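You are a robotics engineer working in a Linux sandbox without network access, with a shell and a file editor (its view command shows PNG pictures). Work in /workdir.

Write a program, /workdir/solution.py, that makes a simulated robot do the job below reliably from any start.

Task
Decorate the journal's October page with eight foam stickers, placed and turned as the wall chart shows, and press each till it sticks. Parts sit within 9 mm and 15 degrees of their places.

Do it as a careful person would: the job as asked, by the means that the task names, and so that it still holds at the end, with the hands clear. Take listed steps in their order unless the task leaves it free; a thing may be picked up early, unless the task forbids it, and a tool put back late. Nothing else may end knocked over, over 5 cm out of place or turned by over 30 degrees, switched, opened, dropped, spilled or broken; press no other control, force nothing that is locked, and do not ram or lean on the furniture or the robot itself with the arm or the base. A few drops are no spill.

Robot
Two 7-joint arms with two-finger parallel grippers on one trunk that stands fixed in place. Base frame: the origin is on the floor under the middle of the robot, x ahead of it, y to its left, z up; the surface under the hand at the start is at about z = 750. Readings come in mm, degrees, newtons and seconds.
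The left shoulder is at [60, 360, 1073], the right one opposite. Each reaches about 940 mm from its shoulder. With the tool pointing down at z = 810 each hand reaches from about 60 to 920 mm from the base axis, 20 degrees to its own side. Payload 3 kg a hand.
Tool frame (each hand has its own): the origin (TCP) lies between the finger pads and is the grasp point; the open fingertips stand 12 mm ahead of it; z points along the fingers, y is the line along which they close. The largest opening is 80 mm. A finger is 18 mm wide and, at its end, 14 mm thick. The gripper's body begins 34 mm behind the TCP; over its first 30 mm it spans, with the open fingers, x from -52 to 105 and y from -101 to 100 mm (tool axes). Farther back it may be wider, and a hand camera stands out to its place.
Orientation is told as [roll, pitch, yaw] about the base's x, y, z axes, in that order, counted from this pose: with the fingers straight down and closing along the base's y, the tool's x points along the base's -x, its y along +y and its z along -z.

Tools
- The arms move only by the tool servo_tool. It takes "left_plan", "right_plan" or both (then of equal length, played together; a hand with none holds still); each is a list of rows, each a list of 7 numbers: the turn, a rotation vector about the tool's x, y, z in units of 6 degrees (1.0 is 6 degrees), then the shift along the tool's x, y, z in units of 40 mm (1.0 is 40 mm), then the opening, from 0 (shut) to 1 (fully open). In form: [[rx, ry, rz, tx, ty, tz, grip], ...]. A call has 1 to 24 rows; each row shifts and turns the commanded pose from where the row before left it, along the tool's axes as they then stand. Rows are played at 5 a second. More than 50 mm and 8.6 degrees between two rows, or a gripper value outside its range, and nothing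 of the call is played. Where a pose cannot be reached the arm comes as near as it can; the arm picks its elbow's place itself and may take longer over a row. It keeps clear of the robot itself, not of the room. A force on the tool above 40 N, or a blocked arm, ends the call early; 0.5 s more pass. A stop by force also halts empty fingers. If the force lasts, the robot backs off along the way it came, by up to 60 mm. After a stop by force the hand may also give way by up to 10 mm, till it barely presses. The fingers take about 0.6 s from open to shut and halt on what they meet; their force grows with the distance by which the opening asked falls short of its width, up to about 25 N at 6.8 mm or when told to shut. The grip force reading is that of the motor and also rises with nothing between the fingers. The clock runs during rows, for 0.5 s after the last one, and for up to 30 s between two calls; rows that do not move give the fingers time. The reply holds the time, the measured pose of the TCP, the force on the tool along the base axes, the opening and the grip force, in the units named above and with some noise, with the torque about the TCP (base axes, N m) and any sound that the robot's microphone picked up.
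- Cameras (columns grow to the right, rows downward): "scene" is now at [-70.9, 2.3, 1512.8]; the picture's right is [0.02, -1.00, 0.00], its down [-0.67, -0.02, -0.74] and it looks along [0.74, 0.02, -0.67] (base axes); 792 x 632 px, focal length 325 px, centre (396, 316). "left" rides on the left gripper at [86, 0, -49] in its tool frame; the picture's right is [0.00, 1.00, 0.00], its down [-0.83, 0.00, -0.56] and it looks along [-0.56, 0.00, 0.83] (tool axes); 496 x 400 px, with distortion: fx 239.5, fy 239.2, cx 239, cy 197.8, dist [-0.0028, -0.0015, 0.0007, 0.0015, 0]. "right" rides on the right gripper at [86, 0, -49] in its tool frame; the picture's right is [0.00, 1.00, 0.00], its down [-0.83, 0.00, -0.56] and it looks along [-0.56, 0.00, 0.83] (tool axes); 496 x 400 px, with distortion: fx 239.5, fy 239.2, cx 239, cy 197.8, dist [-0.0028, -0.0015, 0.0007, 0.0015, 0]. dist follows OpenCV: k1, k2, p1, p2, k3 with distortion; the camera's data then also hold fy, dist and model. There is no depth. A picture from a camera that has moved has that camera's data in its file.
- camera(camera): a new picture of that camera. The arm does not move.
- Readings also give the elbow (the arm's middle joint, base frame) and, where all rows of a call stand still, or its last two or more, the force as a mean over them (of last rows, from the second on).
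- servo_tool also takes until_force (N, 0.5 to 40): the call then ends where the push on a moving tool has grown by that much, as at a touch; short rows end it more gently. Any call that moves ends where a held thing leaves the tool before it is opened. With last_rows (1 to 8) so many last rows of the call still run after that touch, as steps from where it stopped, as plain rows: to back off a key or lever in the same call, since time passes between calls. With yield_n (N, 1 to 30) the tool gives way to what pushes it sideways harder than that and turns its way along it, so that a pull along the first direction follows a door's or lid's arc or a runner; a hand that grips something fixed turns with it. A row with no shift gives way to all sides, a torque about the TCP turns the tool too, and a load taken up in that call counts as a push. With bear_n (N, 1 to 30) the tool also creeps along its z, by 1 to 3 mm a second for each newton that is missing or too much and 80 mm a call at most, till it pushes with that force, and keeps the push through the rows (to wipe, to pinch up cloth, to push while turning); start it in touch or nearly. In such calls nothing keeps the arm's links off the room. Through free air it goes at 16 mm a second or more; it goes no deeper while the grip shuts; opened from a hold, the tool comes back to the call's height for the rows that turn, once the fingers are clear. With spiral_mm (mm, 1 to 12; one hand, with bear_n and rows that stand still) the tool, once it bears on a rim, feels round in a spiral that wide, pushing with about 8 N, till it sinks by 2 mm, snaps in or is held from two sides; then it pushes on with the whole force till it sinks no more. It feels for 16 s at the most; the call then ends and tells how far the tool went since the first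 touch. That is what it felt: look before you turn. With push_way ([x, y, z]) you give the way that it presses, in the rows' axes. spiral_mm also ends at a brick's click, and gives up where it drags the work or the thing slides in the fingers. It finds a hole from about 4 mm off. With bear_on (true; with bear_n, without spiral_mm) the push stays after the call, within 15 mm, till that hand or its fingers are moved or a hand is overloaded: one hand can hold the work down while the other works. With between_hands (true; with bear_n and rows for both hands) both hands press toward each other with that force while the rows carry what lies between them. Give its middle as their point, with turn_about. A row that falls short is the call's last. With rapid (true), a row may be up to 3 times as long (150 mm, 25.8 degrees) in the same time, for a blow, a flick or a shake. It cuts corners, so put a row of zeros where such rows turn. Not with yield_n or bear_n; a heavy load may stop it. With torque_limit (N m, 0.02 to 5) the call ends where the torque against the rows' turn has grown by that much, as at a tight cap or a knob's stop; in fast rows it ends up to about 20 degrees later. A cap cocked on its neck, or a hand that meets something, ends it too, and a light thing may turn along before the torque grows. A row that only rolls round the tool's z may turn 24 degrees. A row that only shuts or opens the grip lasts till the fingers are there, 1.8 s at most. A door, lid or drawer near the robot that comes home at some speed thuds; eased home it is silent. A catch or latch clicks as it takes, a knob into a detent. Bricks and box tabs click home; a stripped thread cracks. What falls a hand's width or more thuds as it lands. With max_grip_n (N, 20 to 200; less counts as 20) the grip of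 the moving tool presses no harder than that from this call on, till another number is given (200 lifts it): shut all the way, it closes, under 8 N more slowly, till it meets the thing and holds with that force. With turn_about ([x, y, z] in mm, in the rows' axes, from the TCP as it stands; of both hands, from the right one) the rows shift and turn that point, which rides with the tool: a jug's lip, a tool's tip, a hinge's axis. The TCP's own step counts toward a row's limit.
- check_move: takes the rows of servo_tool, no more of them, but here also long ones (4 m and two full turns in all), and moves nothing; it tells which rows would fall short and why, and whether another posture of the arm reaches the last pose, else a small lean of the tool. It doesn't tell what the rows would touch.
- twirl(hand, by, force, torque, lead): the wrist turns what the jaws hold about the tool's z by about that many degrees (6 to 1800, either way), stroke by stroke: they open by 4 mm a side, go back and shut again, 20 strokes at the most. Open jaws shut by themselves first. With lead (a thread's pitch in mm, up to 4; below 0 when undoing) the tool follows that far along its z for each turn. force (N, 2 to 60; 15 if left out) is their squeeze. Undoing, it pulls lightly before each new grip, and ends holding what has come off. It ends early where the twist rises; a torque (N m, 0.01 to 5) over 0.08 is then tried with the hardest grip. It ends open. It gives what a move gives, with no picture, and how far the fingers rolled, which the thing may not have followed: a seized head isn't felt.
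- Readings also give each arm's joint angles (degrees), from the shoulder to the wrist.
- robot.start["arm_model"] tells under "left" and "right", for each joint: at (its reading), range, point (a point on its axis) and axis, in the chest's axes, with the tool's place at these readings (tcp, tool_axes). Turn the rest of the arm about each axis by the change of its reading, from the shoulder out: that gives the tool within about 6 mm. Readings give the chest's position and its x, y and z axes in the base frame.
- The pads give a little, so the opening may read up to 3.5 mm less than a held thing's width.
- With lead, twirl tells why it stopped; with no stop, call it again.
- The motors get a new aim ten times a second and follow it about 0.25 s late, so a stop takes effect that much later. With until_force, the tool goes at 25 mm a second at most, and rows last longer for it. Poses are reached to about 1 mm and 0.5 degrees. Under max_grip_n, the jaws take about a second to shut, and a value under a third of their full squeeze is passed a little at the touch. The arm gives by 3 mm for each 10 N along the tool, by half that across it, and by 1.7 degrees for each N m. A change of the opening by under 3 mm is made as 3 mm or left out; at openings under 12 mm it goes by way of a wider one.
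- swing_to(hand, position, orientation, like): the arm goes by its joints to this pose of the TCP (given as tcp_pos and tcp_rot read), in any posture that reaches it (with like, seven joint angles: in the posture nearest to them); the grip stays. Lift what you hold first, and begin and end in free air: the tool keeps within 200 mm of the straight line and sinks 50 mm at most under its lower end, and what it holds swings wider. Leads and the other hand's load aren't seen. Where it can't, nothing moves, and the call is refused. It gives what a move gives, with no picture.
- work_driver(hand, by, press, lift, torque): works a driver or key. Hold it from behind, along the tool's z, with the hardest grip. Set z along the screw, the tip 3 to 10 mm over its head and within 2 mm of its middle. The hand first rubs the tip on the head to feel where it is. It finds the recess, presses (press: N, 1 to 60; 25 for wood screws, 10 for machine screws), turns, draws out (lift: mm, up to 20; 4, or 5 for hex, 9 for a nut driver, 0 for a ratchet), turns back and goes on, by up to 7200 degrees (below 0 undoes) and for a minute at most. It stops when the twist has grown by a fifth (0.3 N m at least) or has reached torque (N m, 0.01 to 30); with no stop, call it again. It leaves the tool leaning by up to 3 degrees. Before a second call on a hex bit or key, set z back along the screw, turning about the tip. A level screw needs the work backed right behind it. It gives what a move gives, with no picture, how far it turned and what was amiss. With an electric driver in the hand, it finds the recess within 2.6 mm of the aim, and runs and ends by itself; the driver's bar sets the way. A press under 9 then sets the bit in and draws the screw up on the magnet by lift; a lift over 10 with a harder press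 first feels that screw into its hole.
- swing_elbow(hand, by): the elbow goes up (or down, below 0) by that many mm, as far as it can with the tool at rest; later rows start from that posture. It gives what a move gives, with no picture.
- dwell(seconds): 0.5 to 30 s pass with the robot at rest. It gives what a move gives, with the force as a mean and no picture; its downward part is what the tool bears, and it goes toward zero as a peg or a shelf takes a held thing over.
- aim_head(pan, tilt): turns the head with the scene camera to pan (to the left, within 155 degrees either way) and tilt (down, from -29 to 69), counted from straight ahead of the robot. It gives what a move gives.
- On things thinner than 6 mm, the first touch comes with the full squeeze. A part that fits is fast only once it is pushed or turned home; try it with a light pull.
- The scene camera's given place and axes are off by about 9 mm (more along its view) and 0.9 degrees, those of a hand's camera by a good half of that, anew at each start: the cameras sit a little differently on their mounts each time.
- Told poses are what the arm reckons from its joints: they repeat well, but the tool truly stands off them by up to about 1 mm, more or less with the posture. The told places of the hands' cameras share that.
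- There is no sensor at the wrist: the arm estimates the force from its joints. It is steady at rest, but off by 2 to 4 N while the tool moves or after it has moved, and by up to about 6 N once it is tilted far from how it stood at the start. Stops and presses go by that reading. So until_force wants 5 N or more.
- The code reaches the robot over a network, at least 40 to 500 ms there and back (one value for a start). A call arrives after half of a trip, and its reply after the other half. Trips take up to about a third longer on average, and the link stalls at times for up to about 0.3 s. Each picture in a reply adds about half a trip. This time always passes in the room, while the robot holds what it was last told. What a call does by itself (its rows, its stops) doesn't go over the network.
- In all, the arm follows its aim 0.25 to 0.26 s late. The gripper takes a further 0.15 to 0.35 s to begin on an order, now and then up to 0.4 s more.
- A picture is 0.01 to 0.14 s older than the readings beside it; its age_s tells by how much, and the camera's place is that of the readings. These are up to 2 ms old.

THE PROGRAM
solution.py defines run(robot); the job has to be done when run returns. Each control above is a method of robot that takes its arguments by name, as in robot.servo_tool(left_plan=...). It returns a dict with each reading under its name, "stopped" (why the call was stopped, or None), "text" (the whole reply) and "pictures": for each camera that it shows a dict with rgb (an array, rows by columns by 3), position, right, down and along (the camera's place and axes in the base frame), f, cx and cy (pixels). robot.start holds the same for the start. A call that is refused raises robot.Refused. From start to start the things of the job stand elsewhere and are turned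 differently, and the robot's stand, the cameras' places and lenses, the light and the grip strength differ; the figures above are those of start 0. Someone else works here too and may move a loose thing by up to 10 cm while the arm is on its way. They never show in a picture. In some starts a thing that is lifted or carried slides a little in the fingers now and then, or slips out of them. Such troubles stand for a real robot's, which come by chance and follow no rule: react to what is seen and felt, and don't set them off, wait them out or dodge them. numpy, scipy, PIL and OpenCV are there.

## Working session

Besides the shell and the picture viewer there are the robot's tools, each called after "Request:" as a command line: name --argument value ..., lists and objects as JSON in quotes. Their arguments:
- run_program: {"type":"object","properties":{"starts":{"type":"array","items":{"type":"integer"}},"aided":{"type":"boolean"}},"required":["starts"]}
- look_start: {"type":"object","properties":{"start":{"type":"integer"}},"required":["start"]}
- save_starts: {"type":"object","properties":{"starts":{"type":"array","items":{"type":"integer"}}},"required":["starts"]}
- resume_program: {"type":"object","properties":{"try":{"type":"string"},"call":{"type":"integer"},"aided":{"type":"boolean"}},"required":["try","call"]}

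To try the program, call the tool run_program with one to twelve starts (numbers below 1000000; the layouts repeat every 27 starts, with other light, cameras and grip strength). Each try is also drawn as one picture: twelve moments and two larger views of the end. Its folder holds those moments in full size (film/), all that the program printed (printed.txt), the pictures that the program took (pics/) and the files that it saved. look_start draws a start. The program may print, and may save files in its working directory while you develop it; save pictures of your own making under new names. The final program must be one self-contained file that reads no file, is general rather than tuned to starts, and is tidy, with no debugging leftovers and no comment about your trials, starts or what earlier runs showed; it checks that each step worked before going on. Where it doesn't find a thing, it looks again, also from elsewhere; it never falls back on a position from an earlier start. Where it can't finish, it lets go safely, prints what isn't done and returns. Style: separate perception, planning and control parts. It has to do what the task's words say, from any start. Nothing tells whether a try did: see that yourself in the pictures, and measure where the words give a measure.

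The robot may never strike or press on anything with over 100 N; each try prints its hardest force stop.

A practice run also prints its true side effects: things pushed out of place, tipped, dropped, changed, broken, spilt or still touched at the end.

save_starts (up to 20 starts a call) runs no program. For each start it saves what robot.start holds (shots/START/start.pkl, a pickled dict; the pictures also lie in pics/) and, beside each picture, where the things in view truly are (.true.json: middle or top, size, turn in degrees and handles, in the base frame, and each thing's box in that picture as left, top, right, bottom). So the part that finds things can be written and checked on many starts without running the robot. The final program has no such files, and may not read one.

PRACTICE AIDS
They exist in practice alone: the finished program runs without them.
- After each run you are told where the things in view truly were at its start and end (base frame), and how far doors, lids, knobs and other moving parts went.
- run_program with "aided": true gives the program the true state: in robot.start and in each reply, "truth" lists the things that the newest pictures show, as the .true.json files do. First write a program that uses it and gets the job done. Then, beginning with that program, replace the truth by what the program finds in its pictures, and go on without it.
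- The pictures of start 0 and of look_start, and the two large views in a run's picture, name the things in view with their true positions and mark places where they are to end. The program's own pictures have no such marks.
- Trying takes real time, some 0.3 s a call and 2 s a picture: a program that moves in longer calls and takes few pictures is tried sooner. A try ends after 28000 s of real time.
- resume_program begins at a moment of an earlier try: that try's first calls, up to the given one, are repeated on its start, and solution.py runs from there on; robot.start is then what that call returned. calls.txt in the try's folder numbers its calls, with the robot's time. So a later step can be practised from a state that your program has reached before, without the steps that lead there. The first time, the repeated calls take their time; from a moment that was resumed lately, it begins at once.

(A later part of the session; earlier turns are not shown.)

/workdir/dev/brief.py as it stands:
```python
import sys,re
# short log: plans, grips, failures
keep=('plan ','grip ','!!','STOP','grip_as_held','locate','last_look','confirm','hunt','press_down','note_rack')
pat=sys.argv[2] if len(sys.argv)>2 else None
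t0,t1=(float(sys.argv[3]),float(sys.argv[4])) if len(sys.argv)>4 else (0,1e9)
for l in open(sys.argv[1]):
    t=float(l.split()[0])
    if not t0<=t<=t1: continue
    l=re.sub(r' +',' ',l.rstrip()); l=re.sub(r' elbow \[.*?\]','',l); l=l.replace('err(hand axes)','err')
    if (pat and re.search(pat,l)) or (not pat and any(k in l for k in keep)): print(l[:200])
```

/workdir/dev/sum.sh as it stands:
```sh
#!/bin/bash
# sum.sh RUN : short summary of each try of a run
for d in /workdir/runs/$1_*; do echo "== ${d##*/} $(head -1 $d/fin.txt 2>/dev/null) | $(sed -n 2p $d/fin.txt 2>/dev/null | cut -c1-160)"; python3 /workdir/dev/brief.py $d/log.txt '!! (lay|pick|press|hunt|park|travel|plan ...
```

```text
truly, at the end (base frame, mm): foam ice cream sticker middle [661.0, 220.0, 759.0], turned -79.0 degrees; foam donut sticker middle [671.0, 173.0, 759.0], turned -88.0 degrees; foam ice lolly sticker middle [663.0, 132.0, 759.0], turned -112.0 degrees; foam macaron sticker middle [597.0, 131.0, 759.0], turned -89.0 degrees; foam cupcake sticker middle [512.0, 225.0, 759.0], turned -70.0 degrees; foam cheesecake sticker middle [507.0, 181.0, 759.0], turned -88.0 degrees; foam chocolate cake sticker middle [514.0, 133.0, 759.0], turned -110.0 degrees; foam strawberry sticker middle [559.0, 231.0, 759.0], turned -89.0 degrees; washi tape roll middle [535.0, 568.0, 757.0], turned -20.0 degrees; cupcake sticker middle [558.0, 498.0, 762.0], turned -94.0 degrees; donut sticker middle [606.0, 491.0, 759.0], turned -94.0 degrees; cheesecake sticker middle [557.0, 468.0, 762.0], turned -94.0 degrees; star sticker sheet middle [600.0, 640.0, 750.0], turned -97.0 degrees; sticker sheet fold middle [572.0, 463.0, 761.0], turned to 0.0 degrees (shut 0.0, open 70.0); chocolate cake sticker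 middle [646.0, 490.0, 757.0], turned -94.0 degrees; clear sticker sheet middle [618.0, 460.0, 758.0], turned -94.0 degrees
truly, parts that move: sticker pack end flap turns from 0 (shut) to 178 (open) degrees: -0 at the start, -0 to -0 on the way, -0 at the end; sticker sheet fold turns from 0 (shut) to 70 (open) degrees: 0 at the start, 0 to 0 on the way, 0 at the end; sticker sheet fold turns from 0 (shut) to 70 (open) degrees: -0 at the start, -0 to -0 on the way, -0 at the end; thermal printer power switch slides from 0 (shut) to 10 (open) mm: 0 at the start, 0 to 0 on the way, 0 at the end; print key slides from 0 (shut) to 2 (open) mm: -0 at the start, -0 to -0 on the way, -0 at the end; thermal printer lid turns from 0 (shut) to 105 (open) degrees: -0 at the start, -0 to -0 on the way, -0 at the end; thermal printer design dial turns from -45 (shut) to 45 (open) degrees: -0 at the start, -0 to -0 on the way, -0 at the end; october page turns from 0 (shut) to 178 (open) degrees: -0 at the start, -0 to -0 on the way, -0 at the end
Done: the sticker for 28 mm from the page's left and 30 mm from its top, off by 0.8 mm and 1 degrees.
Done: the sticker for 77 mm from the page's left and 24 mm from its top, off by 1.8 mm and 2 degrees.
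Done: the sticker for 120 mm from the page's left and 33 mm from its top, off by 1.8 mm and 2 degrees.
Done: the sticker for 119 mm from the page's left and 99 mm from its top, off by 0.7 mm and 0 degrees.
Done: the sticker for 19 mm from the page's left and 135 mm from its top, off by 0.6 mm and 1 degrees.
Done: the sticker for 23 mm from the page's left and 183 mm from its top, off by 0.5 mm and 1 degrees.
Done: the sticker for 68 mm from the page's left and 185 mm from its top, off by 0.9 mm and 0 degrees.
Done: the sticker for 117 mm from the page's left and 180 mm from its top, off by 1.5 mm and 0 degrees.

start 2018: the program ran to its end; ended at 951 s after 478 calls; force stops 0; side effects: none; picture: runs/030_start2018/film.png
truly, at the start (base frame, mm): foam ice cream sticker middle [851.0, -64.0, 780.0], turned -76.0 degrees; foam donut sticker middle [713.0, -40.0, 780.0], turned -76.0 degrees; foam ice lolly sticker middle [771.0, -26.0, 780.0], turned -76.0 degrees; foam macaron sticker middle [837.0, -9.0, 780.0], turned -76.0 degrees; foam cupcake sticker middle [739.0, -149.0, 780.0], turned -76.0 degrees; foam cheesecake sticker middle [784.0, -80.0, 780.0], turned -76.0 degrees; foam chocolate cake sticker middle [798.0, -134.0, 780.0], turned -76.0 degrees; foam strawberry sticker middle [726.0, -94.0, 780.0], turned -76.0 degrees; grey fineliner cap middle [704.0, 147.0, 879.0], turned 170.0 degrees; pink highlighter cap middle [675.0, 135.0, 866.0], turned 77.0 degrees; magenta gel pen cap middle [658.0, 103.0, 885.0], turned 67.0 degrees; mint highlighter cap middle [728.0, 125.0, 866.0], turned 119.0 degrees; black fineliner cap middle [669.0, 79.0, 879.0], turned 64.0 degrees; blue fineliner cap middle [693.0, 68.0, 879.0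], turned 82.0 degrees; grey fineliner middle [703.0, 138.0, 824.0], turned 170.0 degrees; lilac highlighter cap middle [724.0, 85.0, 866.0], turned 78.0 degrees
truly, at the end (base frame, mm): foam ice cream sticker middle [661.0, 270.0, 759.0], turned -79.0 degrees; foam donut sticker middle [671.0, 225.0, 759.0], turned -86.0 degrees; foam ice lolly sticker middle [664.0, 183.0, 759.0], turned -108.0 degrees; foam macaron sticker middle [595.0, 182.0, 759.0], turned -89.0 degrees; foam cupcake sticker middle [511.0, 275.0, 759.0], turned -68.0 degrees; foam cheesecake sticker middle [508.0, 231.0, 759.0], turned -88.0 degrees; foam chocolate cake sticker middle [513.0, 183.0, 759.0], turned -111.0 degrees; foam strawberry sticker middle [557.0, 280.0, 759.0], turned -88.0 degrees; cupcake sticker middle [558.0, 549.0, 762.0], turned -94.0 degrees; donut sticker middle [606.0, 542.0, 759.0], turned -94.0 degrees; cheesecake sticker middle [557.0, 518.0, 762.0], turned -94.0 degrees; sticker sheet fold middle [572.0, 514.0, 761.0], turned to 0.0 degrees (shut 0.0, open 70.0); sticker pack end flap middle [535.0, 516.0, 764.0], turned to -0.0 degrees (shut 0.0, open 178.0); sticker sheet fold middle [541.0, 516.0, 762.0], turned to -0.0 degrees (shut 0.0, open 70.0); clear sticker sheet middle [618.0, 511.0, 758.0], turned -94.0 degrees; washi tape roll middle [535.0, 618.0, 757.0], turned -20.0 degrees
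truly, parts that move: thermal printer design dial turns from -45 (shut) to 45 (open) degrees: -0 at the start, -0 to -0 on the way, -0 at the end; thermal printer power switch slides from 0 (shut) to 10 (open) mm: 0 at the start, 0 to 0 on the way, 0 at the end; print key slides from 0 (shut) to 2 (open) mm: -0 at the start, -0 to -0 on the way, -0 at the end; thermal printer lid turns from 0 (shut) to 105 (open) degrees: -0 at the start, -0 to -0 on the way, -0 at the end; sticker sheet fold turns from 0 (shut) to 70 (open) degrees: 0 at the start, 0 to 0 on the way, 0 at the end; sticker sheet fold turns from 0 (shut) to 70 (open) degrees: 0 at the start, 0 to 0 on the way, 0 at the end; sticker pack end flap turns from 0 (shut) to 178 (open) degrees: -0 at the start, -0 to -0 on the way, -0 at the end; sticker sheet fold turns from 0 (shut) to 70 (open) degrees: -0 at the start, -0 to -0 on the way, -0 at the end
Done: the sticker for 28 mm from the page's left and 30 mm from its top, off by 0.8 mm and 0 degrees.
Done: the sticker for 76 mm from the page's left and 24 mm from its top, off by 0.3 mm and 4 degrees.
Done: the sticker for 120 mm from the page's left and 33 mm from its top, off by 0.3 mm and 1 degrees.
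Done: the sticker for 119 mm from the page's left and 99 mm from its top, off by 2.5 mm and 0 degrees.
Done: the sticker for 19 mm from the page's left and 136 mm from its top, off by 1.2 mm and 1 degrees.
Done: the sticker for 23 mm from the page's left and 183 mm from its top, off by 0.5 mm and 1 degrees.
Done: the sticker for 68 mm from the page's left and 185 mm from its top, off by 2.1 mm and 1 degrees.
Done: the sticker for 117 mm from the page's left and 180 mm from its top, off by 1.8 mm and 2 degrees.

start 2019: the program ran to its end; ended at 955 s after 448 calls; force stops 0; side effects: none; picture: runs/030_start2019/film.png
truly, at the start (base frame, mm): foam ice cream sticker middle [823.0, -8.0, 780.0], turned -87.0 degrees; foam donut sticker middle [691.0, 41.0, 780.0], turned -87.0 degrees; foam ice lolly sticker middle [751.0, 45.0, 780.0], turned -87.0 degrees; foam macaron sticker middle [819.0, 48.0, 780.0], turned -87.0 degrees; foam cupcake sticker middle [697.0, -71.0, 780.0], turned -87.0 degrees; foam cheesecake sticker middle [754.0, -11.0, 780.0], turned -87.0 degrees; foam chocolate cake sticker middle [757.0, -67.0, 780.0], turned -87.0 degrees; foam strawberry sticker middle [694.0, -15.0, 780.0], turned -87.0 degrees; grey fineliner cap middle [704.0, 197.0, 879.0], turned 170.0 degrees; pink highlighter cap middle [675.0, 185.0, 866.0], turned 77.0 degrees; magenta gel pen cap middle [658.0, 153.0, 885.0], turned 67.0 degrees; black fineliner cap middle [669.0, 129.0, 879.0], turned 64.0 degrees; mint highlighter cap middle [728.0, 175.0, 866.0], turned 119.0 degrees; thermal printer power switch middle [625.0, -249.0, 805.0], slid to 0.0 (shut 0.0, open 10.0); print key middle [627.0, -230.0, 802.0], slid to -0.0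 (shut 0.0, open 2.0); thermal printer design dial middle [629.0, -202.0, 807.0], turned to -0.0 degrees (shut -45.0, open 45.0)
truly, at the end (base frame, mm): foam ice cream sticker middle [660.0, 320.0, 759.0], turned -79.0 degrees; foam donut sticker middle [670.0, 275.0, 759.0], turned -86.0 degrees; foam ice lolly sticker middle [663.0, 232.0, 759.0], turned -112.0 degrees; foam macaron sticker middle [596.0, 230.0, 759.0], turned -91.0 degrees; foam cupcake sticker middle [510.0, 324.0, 759.0], turned -68.0 degrees; foam cheesecake sticker middle [506.0, 278.0, 759.0], turned -89.0 degrees; foam chocolate cake sticker middle [513.0, 231.0, 759.0], turned -111.0 degrees; foam strawberry sticker middle [556.0, 330.0, 759.0], turned -88.0 degrees; cheesecake sticker middle [557.0, 568.0, 762.0], turned -94.0 degrees; sticker sheet fold middle [572.0, 563.0, 761.0], turned to 0.0 degrees (shut 0.0, open 70.0); sticker pack end flap middle [535.0, 566.0, 764.0], turned to -0.0 degrees (shut 0.0, open 178.0); cupcake sticker middle [558.0, 598.0, 762.0], turned -94.0 degrees; sticker sheet fold middle [541.0, 565.0, 762.0], turned to -0.0 degrees (shut 0.0, open 70.0); donut sticker middle [606.0, 591.0, 759.0], turned -94.0 degrees; macaron sticker middle [563.0, 529.0, 761.0], turned -91.0 degrees; clear sticker sheet middle [618.0, 560.0, 758.0], turned -94.0 degrees
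truly, parts that move: thermal printer power switch slides from 0 (shut) to 10 (open) mm: 0 at the start, 0 to 0 on the way, 0 at the end; print key slides from 0 (shut) to 2 (open) mm: -0 at the start, -0 to -0 on the way, -0 at the end; thermal printer design dial turns from -45 (shut) to 45 (open) degrees: -0 at the start, -0 to -0 on the way, -0 at the end; thermal printer lid turns from 0 (shut) to 105 (open) degrees: -0 at the start, -0 to -0 on the way, -0 at the end; sticker sheet fold turns from 0 (shut) to 70 (open) degrees: 0 at the start, 0 to 0 on the way, 0 at the end; sticker pack end flap turns from 0 (shut) to 178 (open) degrees: -0 at the start, -0 to -0 on the way, -0 at the end; sticker sheet fold turns from 0 (shut) to 70 (open) degrees: 0 at the start, 0 to 0 on the way, 0 at the end; sticker sheet fold turns from 0 (shut) to 70 (open) degrees: -0 at the start, -0 to -0 on the way, -0 at the end
Done: the sticker for 28 mm from the page's left and 30 mm from its top, off by 0.5 mm and 0 degrees.
Done: the sticker for 77 mm from the page's left and 24 mm from its top, off by 1.0 mm and 3 degrees.
Done: the sticker for 120 mm from the page's left and 33 mm from its top, off by 2.0 mm and 3 degrees.
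Done: the sticker for 119 mm from the page's left and 99 mm from its top, off by 0.4 mm and 1 degrees.
Done: the sticker for 19 mm from the page's left and 135 mm from its top, off by 0.9 mm and 1 degrees.
Done: the sticker for 23 mm from the page's left and 183 mm from its top, off by 0.2 mm and 0 degrees.
Done: the sticker for 68 mm from the page's left and 185 mm from its top, off by 1.1 mm and 1 degrees.
Done: the sticker for 117 mm from the page's left and 180 mm from its top, off by 2.1 mm and 2 degrees.

start 2020: the program ran to its end; ended at 1002 s after 507 calls; force stops 0; side effects: none; picture: runs/030_start2020/film.png
truly, at the start (base frame, mm): foam ice cream sticker middle [833.0, -121.0, 780.0], turned -89.0 degrees; foam donut sticker middle [703.0, -68.0, 780.0], turned -89.0 degrees; foam ice lolly sticker middle [763.0, -67.0, 780.0], turned -89.0 degrees; foam macaron sticker middle [831.0, -65.0, 780.0], turned -89.0 degrees; foam cupcake sticker middle [706.0, -180.0, 780.0], turned -89.0 degrees; foam cheesecake sticker middle [764.0, -123.0, 780.0], turned -89.0 degrees; foam chocolate cake sticker middle [766.0, -179.0, 780.0], turned -89.0 degrees; foam strawberry sticker middle [704.0, -124.0, 780.0], turned -89.0 degrees; magenta gel pen cap middle [658.0, 53.0, 885.0], turned 67.0 degrees; pink highlighter cap middle [675.0, 85.0, 866.0], turned 77.0 degrees; grey fineliner cap middle [704.0, 97.0, 879.0], turned 170.0 degrees; black fineliner cap middle [669.0, 29.0, 879.0], turned 64.0 degrees; thermal printer power switch middle [625.0, -349.0, 805.0], slid to 0.0 (shut 0.0, open 10.0); thermal printer design dial middle [629.0, -302.0, 807.0], turned to -0.0 degrees (shut -45.0, open 45.0); blue fineliner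 cap middle [693.0, 18.0, 879.0], turned 82.0 degrees; print key middle [627.0, -330.0, 802.0], slid to -0.0 (shut 0.0, open 2.0)
truly, at the end (base frame, mm): foam ice cream sticker middle [661.0, 220.0, 759.0], turned -80.0 degrees; foam donut sticker middle [672.0, 172.0, 759.0], turned -89.0 degrees; foam ice lolly sticker middle [664.0, 132.0, 759.0], turned -113.0 degrees; foam macaron sticker middle [597.0, 130.0, 759.0], turned -89.0 degrees; foam cupcake sticker middle [511.0, 223.0, 759.0], turned -73.0 degrees; foam cheesecake sticker middle [507.0, 180.0, 759.0], turned -87.0 degrees; foam chocolate cake sticker middle [513.0, 133.0, 759.0], turned -112.0 degrees; foam strawberry sticker middle [559.0, 230.0, 759.0], turned -88.0 degrees; washi tape roll middle [535.0, 568.0, 757.0], turned -20.0 degrees; cupcake sticker middle [558.0, 498.0, 762.0], turned -94.0 degrees; donut sticker middle [606.0, 491.0, 759.0], turned -94.0 degrees; orange star sticker middle [561.0, 627.0, 750.0], turned -97.0 degrees; star sticker sheet middle [600.0, 640.0, 750.0], turned -97.0 degrees; cheesecake sticker middle [557.0, 468.0, 762.0], turned -94.0 degrees; sticker sheet fold middle [572.0, 463.0, 761.0], turned to 0.0 degrees (shut 0.0, open 70.0); sticker pack end flap middle [535.0, 466.0, 764.0], turned to -0.0 degrees (shut 0.0, open 178.0)
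truly, parts that move: thermal printer power switch slides from 0 (shut) to 10 (open) mm: 0 at the start, 0 to 0 on the way, 0 at the end; thermal printer design dial turns from -45 (shut) to 45 (open) degrees: -0 at the start, -0 to -0 on the way, -0 at the end; print key slides from 0 (shut) to 2 (open) mm: -0 at the start, -0 to -0 on the way, -0 at the end; thermal printer lid turns from 0 (shut) to 105 (open) degrees: -0 at the start, -0 to -0 on the way, -0 at the end; sticker pack end flap turns from 0 (shut) to 178 (open) degrees: -0 at the start, -0 to -0 on the way, -0 at the end; sticker sheet fold turns from 0 (shut) to 70 (open) degrees: 0 at the start, 0 to 0 on the way, 0 at the end; october page turns from 0 (shut) to 178 (open) degrees: -0 at the start, -0 to -0 on the way, -0 at the end; blank page turns from 0 (shut) to 178 (open) degrees: -0 at the start, -0 to -0 on the way, -0 at the end
Done: the sticker for 28 mm from the page's left and 30 mm from its top, off by 1.5 mm and 0 degrees.
Done: the sticker for 76 mm from the page's left and 25 mm from its top, off by 1.9 mm and 1 degrees.
Done: the sticker for 120 mm from the page's left and 33 mm from its top, off by 1.5 mm and 3 degrees.
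Done: the sticker for 119 mm from the page's left and 99 mm from its top, off by 0.7 mm and 0 degrees.
Done: the sticker for 19 mm from the page's left and 136 mm from its top, off by 0.5 mm and 2 degrees.
Done: the sticker for 23 mm from the page's left and 183 mm from its top, off by 1.3 mm and 3 degrees.
Done: the sticker for 68 mm from the page's left and 185 mm from its top, off by 1.4 mm and 2 degrees.
Done: the sticker for 117 mm from the page's left and 180 mm from its top, off by 1.6 mm and 1 degrees.

start 2021: the program ran to its end; ended at 935 s after 473 calls; force stops 0; side effects: none; picture: runs/030_start2021/film.png
truly, at the start (base frame, mm): foam ice cream sticker middle [819.0, -107.0, 780.0], turned -90.0 degrees; foam donut sticker middle [690.0, -52.0, 780.0], turned -90.0 degrees; foam ice lolly sticker middle [750.0, -52.0, 780.0], turned -90.0 degrees; foam macaron sticker middle [818.0, -52.0, 780.0], turned -90.0 degrees; foam cupcake sticker middle [691.0, -164.0, 780.0], turned -90.0 degrees; foam cheesecake sticker middle [751.0, -108.0, 780.0], turned -90.0 degrees; foam chocolate cake sticker middle [751.0, -164.0, 780.0], turned -90.0 degrees; foam strawberry sticker middle [691.0, -108.0, 780.0], turned -90.0 degrees; grey fineliner cap middle [704.0, 147.0, 879.0], turned 170.0 degrees; magenta gel pen cap middle [658.0, 103.0, 885.0], turned 67.0 degrees; pink highlighter cap middle [675.0, 135.0, 866.0], turned 77.0 degrees; thermal printer design dial middle [629.0, -252.0, 807.0], turned to -0.0 degrees (shut -45.0, open 45.0); mint highlighter cap middle [728.0, 125.0, 866.0], turned 119.0 degrees; black fineliner cap middle [669.0, 79.0, 879.0], turned 64.0 degrees; print key middle [627.0, -280.0, 802.0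], slid to -0.0 (shut 0.0, open 2.0); thermal printer power switch middle [625.0, -299.0, 805.0], slid to 0.0 (shut 0.0, open 10.0)
truly, at the end (base frame, mm): foam ice cream sticker middle [660.0, 269.0, 759.0], turned -79.0 degrees; foam donut sticker middle [670.0, 225.0, 759.0], turned -91.0 degrees; foam ice lolly sticker middle [662.0, 181.0, 759.0], turned -115.0 degrees; foam macaron sticker middle [594.0, 181.0, 759.0], turned -91.0 degrees; foam cupcake sticker middle [512.0, 276.0, 759.0], turned -68.0 degrees; foam cheesecake sticker middle [507.0, 230.0, 759.0], turned -88.0 degrees; foam chocolate cake sticker middle [512.0, 181.0, 759.0], turned -112.0 degrees; foam strawberry sticker middle [558.0, 279.0, 759.0], turned -91.0 degrees; donut sticker middle [606.0, 541.0, 759.0], turned -94.0 degrees; sticker sheet fold middle [572.0, 513.0, 761.0], turned to 0.0 degrees (shut 0.0, open 70.0); clear sticker sheet middle [618.0, 510.0, 758.0], turned -94.0 degrees; washi tape roll middle [535.0, 618.0, 757.0], turned -20.0 degrees; sticker pack middle [633.0, 509.0, 757.0], turned -94.0 degrees; sticker book cover middle [570.0, 495.0, 757.0], turned to -0.0 degrees (shut 0.0, open 175.0); macaron sticker middle [562.0, 479.0, 761.0], turned -91.0 degrees; ice cream sticker middle [617.0, 486.0, 758.0], turned -94.0 degrees
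truly, parts that move: thermal printer design dial turns from -45 (shut) to 45 (open) degrees: -0 at the start, -0 to -0 on the way, -0 at the end; print key slides from 0 (shut) to 2 (open) mm: -0 at the start, -0 to -0 on the way, -0 at the end; thermal printer power switch slides from 0 (shut) to 10 (open) mm: 0 at the start, 0 to 0 on the way, 0 at the end; sticker sheet fold turns from 0 (shut) to 70 (open) degrees: 0 at the start, 0 to 0 on the way, 0 at the end; sticker pack end flap turns from 0 (shut) to 178 (open) degrees: -0 at the start, -0 to -0 on the way, -0 at the end; sticker sheet fold turns from 0 (shut) to 70 (open) degrees: 0 at the start, 0 to 0 on the way, 0 at the end; sticker sheet fold turns from 0 (shut) to 70 (open) degrees: -0 at the start, -0 to -0 on the way, -0 at the end; thermal printer lid turns from 0 (shut) to 105 (open) degrees: -0 at the start, -0 to -0 on the way, -0 at the end
Done: the sticker for 28 mm from the page's left and 30 mm from its top, off by 0.6 mm and 0 degrees.
Done: the sticker for 77 mm from the page's left and 24 mm from its top, off by 0.8 mm and 2 degrees.
Done: the sticker for 120 mm from the page's left and 33 mm from its top, off by 1.5 mm and 5 degrees.
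Done: the sticker for 119 mm from the page's left and 99 mm from its top, off by 2.2 mm and 2 degrees.
Done: the sticker for 19 mm from the page's left and 135 mm from its top, off by 1.0 mm and 2 degrees.
Done: the sticker for 23 mm from the page's left and 183 mm from its top, off by 1.0 mm and 0 degrees.
Done: the sticker for 68 mm from the page's left and 185 mm from its top, off by 0.3 mm and 1 degrees.
Done: the sticker for 117 mm from the page's left and 180 mm from its top, off by 2.9 mm and 2 degrees.

start 2022: the program ran to its end; ended at 885 s after 445 calls; force stops 0; side effects: none; picture: runs/030_start2022/film.png
truly, at the start (base frame, mm): foam ice cream sticker middle [880.0, -180.0, 780.0], turned -88.0 degrees; foam donut sticker middle [749.0, -129.0, 780.0], turned -88.0 degrees; foam ice lolly sticker middle [809.0, -127.0, 780.0], turned -88.0 degrees; foam macaron sticker middle [877.0, -124.0, 780.0], turned -88.0 degrees; foam cupcake sticker middle [754.0, -241.0, 780.0], turned -88.0 degrees; foam cheesecake sticker middle [811.0, -183.0, 780.0], turned -88.0 degrees; foam chocolate cake sticker middle [814.0, -239.0, 780.0], turned -88.0 degrees; foam strawberry sticker middle [752.0, -185.0, 780.0], turned -88.0 degrees; grey fineliner cap middle [754.0, 47.0, 879.0], turned 170.0 degrees; pink highlighter cap middle [725.0, 35.0, 866.0], turned 77.0 degrees; magenta gel pen cap middle [708.0, 3.0, 885.0], turned 67.0 degrees; black fineliner cap middle [719.0, -21.0, 879.0], turned 64.0 degrees; mint highlighter cap middle [778.0, 25.0, 866.0], turned 119.0 degrees; tracker page fold middle [656.0, 217.0, 764.0], turned to 0.0 degrees (shut 0.0, open 60.0); tracker page middle [656.0, 205.0, 761.0], turned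 to -0.3 degrees (shut 0.0, open 124.0); tracker page fold middle [656.0, 241.0, 766.0], turned to -0.6 degrees (shut 0.0, open 60.0)
truly, at the end (base frame, mm): foam ice cream sticker middle [712.0, 167.0, 759.0], turned -79.0 degrees; foam donut sticker middle [720.0, 122.0, 759.0], turned -88.0 degrees; foam ice lolly sticker middle [713.0, 79.0, 759.0], turned -114.0 degrees; foam macaron sticker middle [645.0, 79.0, 759.0], turned -89.0 degrees; foam cupcake sticker middle [561.0, 173.0, 759.0], turned -67.0 degrees; foam cheesecake sticker middle [559.0, 125.0, 759.0], turned -90.0 degrees; foam chocolate cake sticker middle [563.0, 80.0, 759.0], turned -112.0 degrees; foam strawberry sticker middle [608.0, 178.0, 759.0], turned -89.0 degrees; washi tape roll middle [585.0, 518.0, 757.0], turned -20.0 degrees; star sticker sheet middle [650.0, 590.0, 750.0], turned -97.0 degrees; cupcake sticker middle [608.0, 448.0, 762.0], turned -94.0 degrees; thermal printer power switch middle [675.0, -399.0, 805.0], slid to 0.0 (shut 0.0, open 10.0); donut sticker middle [656.0, 441.0, 759.0], turned -94.0 degrees; cheesecake sticker middle [607.0, 418.0, 762.0], turned -94.0 degrees; print key middle [677.0, -380.0, 802.0], slid to -0.0 (shut 0.0, open 2.0); sticker sheet fold middle [622.0, 413.0, 761.0], turned to 0.0 degrees (shut 0.0, open 70.0)
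truly, parts that move: tracker page fold turns from 0 (shut) to 60 (open) degrees: 0 at the start, 0 to 0.1 on the way, 0.1 at the end; tracker page turns from 0 (shut) to 124 (open) degrees: -0.3 at the start, -1.3 to -0.3 on the way, -1.3 at the end; tracker page fold turns from 0 (shut) to 60 (open) degrees: -0.6 at the start, -0.7 to -0.6 on the way, -0.6 at the end; sticker pack end flap turns from 0 (shut) to 178 (open) degrees: -0 at the start, -0 to -0 on the way, -0 at the end; thermal printer design dial turns from -45 (shut) to 45 (open) degrees: -0 at the start, -0 to -0 on the way, -0 at the end; sticker sheet fold turns from 0 (shut) to 70 (open) degrees: -0 at the start, -0 to -0 on the way, 0 at the end; thermal printer power switch slides from 0 (shut) to 10 (open) mm: 0 at the start, 0 to 0 on the way, 0 at the end; print key slides from 0 (shut) to 2 (open) mm: -0 at the start, -0 to -0 on the way, -0 at the end
Done: the sticker for 28 mm from the page's left and 30 mm from its top, off by 1.5 mm and 0 degrees.
Done: the sticker for 77 mm from the page's left and 24 mm from its top, off by 0.8 mm and 1 degrees.
Done: the sticker for 120 mm from the page's left and 33 mm from its top, off by 2.0 mm and 4 degrees.
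Done: the sticker for 119 mm from the page's left and 99 mm from its top, off by 1.3 mm and 0 degrees.
Done: the sticker for 19 mm from the page's left and 135 mm from its top, off by 0.4 mm and 1 degrees.
Done: the sticker for 23 mm from the page's left and 183 mm from its top, off by 0.5 mm and 1 degrees.
Done: the sticker for 68 mm from the page's left and 185 mm from its top, off by 2.0 mm and 2 degrees.
Done: the sticker for 117 mm from the page's left and 180 mm from its top, off by 2.4 mm and 2 degrees.

start 2023: the program ran to its end; ended at 1006 s after 510 calls; force stops 0; side effects: none; picture: runs/030_start2023/film.png
truly, at the start (base frame, mm): foam ice cream sticker middle [835.0, -70.0, 780.0], turned -82.0 degrees; foam donut sticker middle [700.0, -33.0, 780.0], turned -82.0 degrees; foam ice lolly sticker middle [759.0, -24.0, 780.0], turned -82.0 degrees; foam macaron sticker middle [826.0, -15.0, 780.0], turned -82.0 degrees; foam cupcake sticker middle [715.0, -144.0, 780.0], turned -82.0 degrees; foam cheesecake sticker middle [767.0, -80.0, 780.0], turned -82.0 degrees; foam chocolate cake sticker middle [775.0, -135.0, 780.0], turned -82.0 degrees; foam strawberry sticker middle [707.0, -88.0, 780.0], turned -82.0 degrees; magenta gel pen cap middle [658.0, 103.0, 885.0], turned 67.0 degrees; grey fineliner cap middle [704.0, 147.0, 879.0], turned 170.0 degrees; pink highlighter cap middle [675.0, 135.0, 866.0], turned 77.0 degrees; black fineliner cap middle [669.0, 79.0, 879.0], turned 64.0 degrees; thermal printer design dial middle [629.0, -252.0, 807.0], turned to -0.0 degrees (shut -45.0, open 45.0); mint highlighter cap middle [728.0, 125.0, 866.0], turned 119.0 degrees; print key middle [627.0, -280.0, 802.0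], slid to -0.0 (shut 0.0, open 2.0); thermal printer power switch middle [625.0, -299.0, 805.0], slid to 0.0 (shut 0.0, open 10.0)
truly, at the end (base frame, mm): foam ice cream sticker middle [658.0, 270.0, 759.0], turned -80.0 degrees; foam donut sticker middle [668.0, 223.0, 759.0], turned -87.0 degrees; foam ice lolly sticker middle [660.0, 184.0, 759.0], turned -109.0 degrees; foam macaron sticker middle [593.0, 179.0, 759.0], turned -91.0 degrees; foam cupcake sticker middle [508.0, 276.0, 759.0], turned -71.0 degrees; foam cheesecake sticker middle [506.0, 231.0, 759.0], turned -89.0 degrees; foam chocolate cake sticker middle [510.0, 185.0, 759.0], turned -108.0 degrees; foam strawberry sticker middle [555.0, 280.0, 759.0], turned -88.0 degrees; donut sticker middle [606.0, 541.0, 759.0], turned -94.0 degrees; sticker sheet fold middle [572.0, 513.0, 761.0], turned to 0.0 degrees (shut 0.0, open 70.0); clear sticker sheet middle [618.0, 510.0, 758.0], turned -94.0 degrees; washi tape roll middle [535.0, 618.0, 757.0], turned -20.0 degrees; sticker pack middle [633.0, 509.0, 757.0], turned -94.0 degrees; sticker book cover middle [570.0, 495.0, 757.0], turned to -0.0 degrees (shut 0.0, open 175.0); macaron sticker middle [562.0, 479.0, 761.0], turned -91.0 degrees; ice cream sticker middle [617.0, 486.0, 758.0], turned -94.0 degrees
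truly, parts that move: thermal printer design dial turns from -45 (shut) to 45 (open) degrees: -0 at the start, -0 to -0 on the way, -0 at the end; print key slides from 0 (shut) to 2 (open) mm: -0 at the start, -0 to -0 on the way, -0 at the end; thermal printer power switch slides from 0 (shut) to 10 (open) mm: 0 at the start, 0 to 0 on the way, 0 at the end; sticker sheet fold turns from 0 (shut) to 70 (open) degrees: 0 at the start, 0 to 0 on the way, 0 at the end; sticker pack end flap turns from 0 (shut) to 178 (open) degrees: -0 at the start, -0 to -0 on the way, -0 at the end; sticker sheet fold turns from 0 (shut) to 70 (open) degrees: 0 at the start, 0 to 0 on the way, 0 at the end; sticker sheet fold turns from 0 (shut) to 70 (open) degrees: -0 at the start, -0 to -0 on the way, -0 at the end; october page turns from 0 (shut) to 178 (open) degrees: -0 at the start, -0 to -0 on the way, -0 at the end
Done: the sticker for 28 mm from the page's left and 30 mm from its top, off by 0.3 mm and 0 degrees.
Done: the sticker for 76 mm from the page's left and 25 mm from its top, off by 1.3 mm and 2 degrees.
Done: the sticker for 120 mm from the page's left and 33 mm from its top, off by 1.6 mm and 1 degrees.
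Done: the sticker for 119 mm from the page's left and 99 mm from its top, off by 2.1 mm and 1 degrees.
Done: the sticker for 19 mm from the page's left and 136 mm from its top, off by 1.3 mm and 3 degrees.
Done: the sticker for 23 mm from the page's left and 183 mm from its top, off by 1.1 mm and 2 degrees.
Done: the sticker for 68 mm from the page's left and 185 mm from its top, off by 0.6 mm and 1 degrees.
Done: the sticker for 117 mm from the page's left and 180 mm from its top, off by 1.6 mm and 2 degrees.
```

```bash
cd /workdir && cp -r parts dev/parts_030 && dev/sum.sh 030 120 6; grep -h "STOP" runs/030_start2014/log.txt runs/030_start2017/log.txt | cut -c1-250
```

```text
== 030_start2012 t 1255 moves [2, 2, 2, 1, 1, 1, 1, 8] | page moved [-19.7   0.2] 0.3  ice c 0.1 donut 0.2 ice l 0.1 straw 0.0 cupca 0.0 chees 0.0 choco 0.0
 385.6 c193 !! pick Failure the fingers didn't get hold of it
 394.6 c198 hunt macaron
 609.9 c296 !! lay Failure there is no place to lay it with this grip
 630.4 c305 hunt chocolate cake
 668.1 c323 !! pick Failure the fingers didn't get hold of it
 679.4 c329 hunt chocolate cake
== 030_start2013 t 1042 moves [2, 2, 3, 1, 1, 2, 1, 1] | page moved [-18.    0.2] -0.3  ice c 0.0 donut 0.0 ice l 0.0 macar 0.0 straw 0.0 cupca 0.1 chees 0.1 choco 0.2
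1022.1 c462 hunt cheesecake
== 030_start2014 t 969 moves [2, 3, 2, 2, 1, 1, 1, 1] | page moved [-18.3   0.2] 0.3  ice c 0.1 donut 0.1 ice l 0.1 macar 0.0 straw 0.1 cupca 0.1 chees 0.1
 879.3 c412 !! press_down Failure the press was stopped
 879.3 c412 !! press Failure the press was stopped
== 030_start2015 t 917 moves [2, 3, 2, 2, 1, 1, 1, 1] | page moved [-20.1   0.9] -0.1  ice c 0.1 donut 0.1 ice l 0.1 macar 0.0 straw 0.0 cupca 0.1 chees 0.0 choco 0.0
== 030_start2016 t 818 moves [2, 1, 2, 1, 1, 2, 1, 1] | page moved [-18.   -0.6] 0.2  ice c 0.0 donut 0.1 ice l 0.1 macar 0.0 straw 0.1 cupca 0.1 chees 0.1 choco 0.1
 647.0 c315 hunt chocolate cake
== 030_start2017 t 1118 moves [2, 2, 2, 4, 1, 1, 1, 1] | page moved [-16.9   0.3] 0.2  ice c 0.0 donut 0.0 ice l 0.1 macar 0.0 straw 0.1 cupca 0.0 chees 0.0 choco 0.1
 457.5 c211 !! lay Failure it slipped out of the fingers
 466.0 c216 hunt macaron
 545.5 c260 hunt macaron
 582.8 c278 !! pick Failure the fingers didn't get hold of it
 592.1 c283 hunt macaron
1055.1 c529 hunt cheesecake
== 030_start2018 t 910 moves [2, 2, 2, 1, 1, 2, 1, 1] | page moved [-19.   -0.5] 0.3  ice c 0.2 donut 0.1 ice l 0.2 macar 0.0 straw 0.1 cupca 0.1 chees 0.1 choco 0.2
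== 030_start2019 t 914 moves [2, 2, 2, 1, 1, 1, 1, 1] | page moved [-18.9  -0.2] 0.5  ice c 0.1 donut 0.0 ice l 0.0 macar 0.0 straw 0.0 cupca 0.0 chees 0.0 choco 0.1
 623.6 c278 !! lay Failure it slipped out of the fingers
 633.2 c283 hunt cheesecake
== 030_start2020 t 965 moves [2, 2, 2, 3, 1, 1, 1, 1] | page moved [-17.8  -0.4] 0.2  ice c 0.1 donut 0.1 ice l 0.1 macar 0.0 straw 0.1 cupca 0.1 chees 0.1 choco 0.2
 94.9 c55 !! lay Failure the right arm was stopped: stopped in row 11 (right hand): the held thing left the tool; the co
 103.3 c60 hunt ice cream
 487.4 c230 !! pick Failure the fingers didn't get hold of it
 497.8 c235 hunt macaron
 949.4 c474 hunt cheesecake
== 030_start2021 t 900 moves [2, 1, 2, 2, 1, 2, 1, 1] | page moved [-18.   0.] 0.3  ice c 0.1 donut 0.1 ice l 0.1 macar 0.1 straw 0.1 cupca 0.1 chees 0.1 choco 0.2
== 030_start2022 t 846 moves [2, 2, 2, 1, 1, 1, 1, 1] | page moved [-17.4  -1.5] 0.3  ice c 0.1 donut 0.1 ice l 0.1 macar 0.1 straw 0.1 cupca 0.1 chees 0.1
== 030_start2023 t 969 moves [2, 2, 2, 2, 1, 2, 1, 2] | page moved [-19.6   0.3] -0.0  ice c 0.1 donut 0.2 ice l 0.1 macar 0.1 straw 0.1 cupca 0.1 chees 0.1 choco 0.4
 423.9 c196 !! lay Failure the right arm was stopped: stopped in row 23 (right hand): the held thing left the tool; the 
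 432.7 c201 hunt macaron
 953.2 c475 hunt cheesecake
 108.4 c57          STOP stopped in row 3 (right hand): the held thing left the tool; the comma right pose [818.7 -51.1 785.6  47.  -14.2] F [-0.5  1.  -0.6] open 38.4 asked 43.4 sq 10.3 elbow [  4  72  29  55 -27  45 -17] z1101
 217.5 c104         STOP stopped in row 4 (left hand): the held thing left the tool; the comman left pose [695.4  17.  786.   69.9   0.1] F [ 1.4 -0.6  0.9] open 23.1 asked 26.9 sq 14.9 elbow [  9  56  24  80 -26  49 111] z1187
 356.3 c171         STOP stopped in row 6 (left hand): the held thing left the tool; the comman left pose [ 755.4   10.5  785.8 -108.7    0. ] F [-0.4  1.1  2.8] open 23.1 asked 26.1 sq 16.1 elbow [  9  70  32  55 -34  62 -69] z1111
 555.3 c259         STOP stopped in row 6 (left hand): the held thing left the tool; the comman left pose [692.9 -39.5 787.  -92.6  -0.1] F [ 2.1 -1.2  0.7] open 33.8 asked 24.1 sq 0.6 elbow [  9  63  33  70 -36  56 -44] z1152
 879.3 c412       STOP stopped in row 6 (left hand): the force on the tool passed its limit a left pose [530.1 324.  773.5 -16.6  -0.1] F [-12.3   1.9  31.4] open 0.0 asked 0.0 sq 0.1 elbow [-32  28  29 138 -40  20  17] z1316
  92.2 c53          STOP stopped in row 3 (right hand): the held thing left the tool; the comma right pose [ 835.7 -147.2  787.8   70.9  -14.1] F [-0.2  0.1  0.7] open 40.0 asked 41.1 sq 4.0 elbow [ -6  73  36  55 -28  51 -50] z1102
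 150.4 c80          STOP stopped in row 2 (left hand): the held thing left the tool; the comman left pose [ 542.   143.9  770.8 -120.3   -0.3] F [-1.   0.1  0.1] open 44.0 asked 44.7 sq 2.6 elbow [-19  39  39 126 -49  31 -62] z1277
 209.4 c106         STOP stopped in row 3 (right hand): the held thing left the tool; the comma right pose [723.2 -63.  785.2  56.8  -7.7] F [-2.5  1.2  1.1] open 26.0 asked 26.6 sq 5.9 elbow [  3  54  24  86 -23  38 -21] z1197
 266.2 c130         STOP stopped in row 2 (left hand): the held thing left the tool; the comman left pose [540.3 156.1 770.6 -66.5  -0.3] F [-0.5 -1.8  0.9] open 19.5 asked 24.2 sq 16.3 elbow [ -4  32  23 129 -31  23 -21] z1300
 267.9 c131         STOP stopped in row 6 (left hand): the force on the tool passed its limit a left pose [540.4 156.  770.7 -66.5  -0.4] F [ 0.5 -1.4 -0.3] open 24.5 asked 24.2 sq 0.0 elbow [ -4  32  23 129 -31  23 -21] z1300
 381.4 c180         STOP stopped in row 4 (left hand): the held thing left the tool; the comman left pose [547.1 155.  772.5 -96.7 -25.4] F [-2.  -1.3 -0.8] open 22.8 asked 23.6 sq 5.5 elbow [ -11   34   30  130   29   18 -111] z1295
 443.5 c206         STOP stopped in row 4 (right hand): the held thing left the tool; the comma right pose [847.2 -95.7 786.5  62.5 -20.1] F [-0.2  0.7  1.1] open 32.5 asked 37.2 sq 17.7 elbow [  9  72  13  50   3  44 -52] z1095
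 450.8 c209         STOP stopped in row 12 (right hand): the held thing left the tool; the comm right pose [589.2 -95.1 811.7  62.5 -20.3] F [-2.2  0.6  0.3] open 32.5 asked 37.2 sq 16.7 elbow [  2  31  23 128   9   7 -50] z1303
 520.4 c250         STOP stopped in row 2 (right hand): the held thing left the tool; the comma right pose [ 589.  -112.2  760.9   26.8   -0.1] F [-1.9  1.2  1.1] open 16.2 asked 19.1 sq 26.0 elbow [ 30  36  -4 117   6  25  -5] z1278
 620.2 c300         STOP stopped in row 2 (left hand): the held thing left the tool; the comman left pose [ 473.    37.1  764.2 -170.2   -7.9] F [ 0.9  0.4 -0.3] open 38.0 asked 39.1 sq 4.8 elbow [  11   34   23  126  -15   29 -124] z1292
 679.9 c326         STOP stopped in row 2 (right hand): the held thing left the tool; the comma right pose [ 710.3 -114.6  785.5   68.7   -7.9] F [-1.1  1.6  0.7] open 20.8 asked 24.9 sq 18.1 elbow [ 10  46  10  95  -3  33 -48] z1231
 732.8 c351         STOP stopped in row 2 (right hand): the held thing left the tool; the comma right pose [ 696.5 -167.3  786.9   72.7    0.2] F [-1.7  1.3  1.6] open 24.8 asked 25.5 sq 6.1 elbow [ 12  43   4  99  -5  38 -52] z1247
 781.7 c375         STOP stopped in row 4 (right hand): the held thing left the tool; the comma right pose [ 769.7 -125.2  789.5  116.7    0.1] F [-2.   1.5  2.4] open 13.8 asked 17.0 sq 24.7 elbow [ 11  57   9  72 -10  50 -93] z1176
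 833.2 c399         STOP stopped in row 6 (right hand): the held thing left the tool; the comma right pose [ 753.1 -190.   784.3   76.5    0.2] F [-1.1  0.7  0.2] open 19.2 asked 18.5 sq 3.7 elbow [ 12  50   1  84  -2  44 -61] z1208
```

```bash
cd /workdir && grep -n "macaron" runs/030_start2012/log.txt | head -5 | cut -c1-150; awk '/bring_to_goal macaron/{f=1} f{print; n++} n>45{exit}' runs/030_start2012/log.txt | cut -c1-220
```

```text
93: 353.8 c180   bring_to_goal macaron 25.00
95: 359.6 c182      locate macaron -> (848.2 70.5 782.0 1.2) off [316.85 0.94] TRUE (847.6 69.9 782.0 1.0) tilt 0 err(hand axes) [-0.9 -0.1] 0
96: 359.6 c182     transfer macaron 25.00
98: 359.6 c182       pick left macaron <x-10.9 y0.1 yaw180 t20 d2.5 o26.6 w22.6 c3.6>
99: 368.0 c185          last_look left macaron [7.00 12.00] -> (847.5 69.1 782.0 1.3) TRUE (847.6 69.9 782.0 1.0) tilt 0 err(hand axes) [0.1 0.8] 0
 353.8 c180   bring_to_goal macaron 25.00
 359.6 c182      note_rack View (777.0 20.0 778.0 1.6) -> None (777.2 20.1 778.0 1.8) rails [-54.9   5.4  74.5]
 359.6 c182      locate macaron -> (848.2 70.5 782.0 1.2) off [316.85 0.94] TRUE (847.6 69.9 782.0 1.0) tilt 0 err(hand axes) [-0.9 -0.1] 0
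 359.6 c182     transfer macaron 25.00
 359.6 c182       plan [[6.06 left <x-10.9 y0.1 yaw180 t20 d2.5 o26.6 w22.6 c3.6>] (542.2 294.2 761.0 60.3)]
 359.6 c182       pick left macaron <x-10.9 y0.1 yaw180 t20 d2.5 o26.6 w22.6 c3.6>
 368.0 c185          last_look left macaron [7.00 12.00] -> (847.5 69.1 782.0 1.3) TRUE (847.6 69.9 782.0 1.0) tilt 0 err(hand axes) [0.1 0.8] 0
 372.8 c187          feel_down [ 836.5   69.   790.8 -178.7   20. ] 11.00 -> False left pose [ 836.6   68.7  791.2 -178.8   20. ] F [ 1.   1.5 -0.1] open 36.1 asked 35.6 sq 0.1 elbow [   4   71   30   56  -50   43 -134] 
 375.7 c188         STOP stopped in row 7 (left hand): the held thing left the tool; the comman left pose [ 836.7   68.7  791.3 -178.9   20.1] F [ 0.8  1.4 -0. ] open 18.2 asked 16.6 sq 5.6 elbow [   4   71   30   56  -5
 376.7 c189         STOP stopped in row 3 (left hand): the held thing left the tool; the comman left pose [ 836.8   68.6  791.7 -178.8   20.1] F [ 0.3  1.4 -0.6] open 14.0 asked 16.6 sq 42.2 elbow [   4   71   30   57  -
 385.6 c193          grip 22.56 6.00 -> False left pose [ 836.8   68.6  791.7 -178.8   20.1] F [ 0.2  1.6 -1.4] open 20.0 asked 19.8 sq 0.0 elbow [   4   71   30   56  -50   43 -134] z1104
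 385.6 c193         !! pick Failure the fingers didn't get hold of it
 385.6 c193       !! transfer Failure the fingers didn't get hold of it
 385.6 c193     let_go
 394.6 c198      note_rack View (777.2 20.1 778.0 1.8) -> None (778.3 19.2 778.0 1.6) rails [-54.9   5.4  74.5]
 394.6 c198     hunt macaron
 407.6 c207        confirm tint (881.9 73.8 754.0 11.6) -> (880.6 72.9 761.8 11.6 lean -2 19) 
 407.6 c207      locate macaron -> (880.6 72.9 761.6 11.6 lean -2 19) off [340.24 11.32] TRUE (879.6 72.7 761.0 11.0) tilt 19 err(hand axes) [-1.  -0.2] 1
 407.6 c207     transfer macaron 25.00
 407.6 c207       !! transfer Impasse no grip on it is within reach and clear of other things
 407.6 c207     let_go
 409.8 c208   bring_to_goal strawberry 25.00
 412.9 c210      note_rack View (778.3 19.2 778.0 1.6) -> None (779.0 19.1 778.0 1.8) rails [-54.9   5.4  74.5]
 412.9 c210      locate strawberry -> (723.9 10.5 782.0 1.1) off [399.27 0.86] TRUE (722.6 11.0 782.0 1.0) tilt 0 err(hand axes) [-1.2  0.5] 0
 412.9 c210     transfer strawberry 25.00
 412.9 c210       plan [[-0.11 left <x0.5 y1.5 yaw264 t0 d5.0 o33.8 w30.8 c-0.1>] None]
 412.9 c210       pick left strawberry <x0.5 y1.5 yaw264 t0 d5.0 o33.8 w30.8 c-0.1>
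 422.6 c213          last_look left strawberry [7.00 12.00] -> (721.6 9.2 782.0 1.4) TRUE (722.6 11.0 782.0 1.0) tilt 0 err(hand axes) [ 1.8 -0.8] 0
 427.4 c215          feel_down [722.1  10.7 785.9 -94.6   0. ] 11.00 -> False left pose [722.5  11.  786.3 -94.5   0.2] F [-0.2  0.6 -0.7] open 42.8 asked 42.8 sq 0.2 elbow [ 10  61  25  70 -28  54 -53] z1158
 429.6 c216         STOP stopped in row 3 (left hand): the held thing left the tool; the comman left pose [722.7  11.  786.5 -94.5   0.2] F [-0.3  0.6  0.1] open 24.8 asked 24.8 sq 5.5 elbow [ 10  61  25  70 -28  54 -53]
 431.7 c217          grip 30.77 6.00 -> True left pose [722.7  11.  786.5 -94.5   0.2] F [-0.1  0.5 -0.4] open 24.8 asked 24.8 sq 5.3 elbow [ 10  61  25  70 -28  54 -53] z1158
 433.7 c218       lay left strawberry <x0.5 y1.5 yaw264 t0 d5.0 o33.8 w30.8 c-0.1> (-30.4 50.7 4.0 0.0)
 443.1 c222          note_page View -> True left (607.3 329.5 757.0 0.4) [([608.0, 330.0, 753.0], -90.0)]
 445.9 c224          grip_as_held left strawberry <x0.5 y1.5 yaw264 t0 d5.0 o33.8 w30.8 c-0.1> -> <x0.7 y1.0 yaw-96 t0 d5.0 o33.8 w30.8 c-0.1> TRUE (576.6 381.0 779.0 1.0) tilt 0 err(hand axes) [-0.3  0.3] -96
 449.8 c226          feel_down [577.3 381.1 769.  -95.9   0. ] 4.00 4.50 -> True left pose [578.1 380.9 769.8 -96.    0.1] F [ 0.3 -0.8  1. ] open 24.8 asked 24.8 sq 5.4 elbow [-28  31  22 130 -31  22 -76] z1302
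 462.0 c233      note_page View -> True left (606.5 331.3 757.0 0.2) []
 462.0 c233      locate strawberry -> (576.7 382.2 761.0 0.3) off [0.84 0.08] TRUE (577.6 381.0 761.0 0.0) tilt 0 err(hand axes) [-1.1 -1.1] 0
 462.0 c233   bring_to_goal cupcake 25.00
 467.9 c236      note_rack View (779.0 19.1 778.0 1.8) -> None (777.7 20.3 778.0 1.7) rails [-54.9   5.4  74.5]
 467.9 c236      locate cupcake -> (723.4 -43.0 782.0 -18.8) off [464.07 19.03] TRUE (723.3 -43.7 782.0 -19.0) tilt 0 err(hand axes) [-0.6 -0.4] 0
 467.9 c236     transfer cupcake 25.00
 467.9 c236       plan [[1.20 left <x0.7 y0.2 yaw288 t0 d2.5 o34.0 w31.0 c-0.6>] None]
 467.9 c236       pick left cupcake <x0.7 y0.2 yaw288 t0 d2.5 o34.0 w31.0 c-0.6>
 476.2 c239          last_look left cupcake [7.00 12.00] -> (722.9 -45.2 782.0 -18.8) TRUE (723.3 -43.7 782.0 -19.0) tilt 0 err(hand axes) [ 1.5 -0.4] 0
 481.1 c241          feel_down [723.6 -45.2 788.4 -90.8   0. ] 11.00 -> False left pose [723.9 -44.7 788.3 -90.6  -0.2] F [ 0.9  0.2 -0.3] open 42.8 asked 43.0 sq 0.3 elbow [ 15  69  29  56 -31  60 -47] z1118
 484.1 c242          grip 30.99 6.00 -> True left pose [723.8 -44.8 788.4 -90.6  -0.2] F [ 1.   0.3 -0.3] open 25.6 asked 25.0 sq 4.8 elbow [ 15  69  29  56 -31  60 -47] z1118
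```

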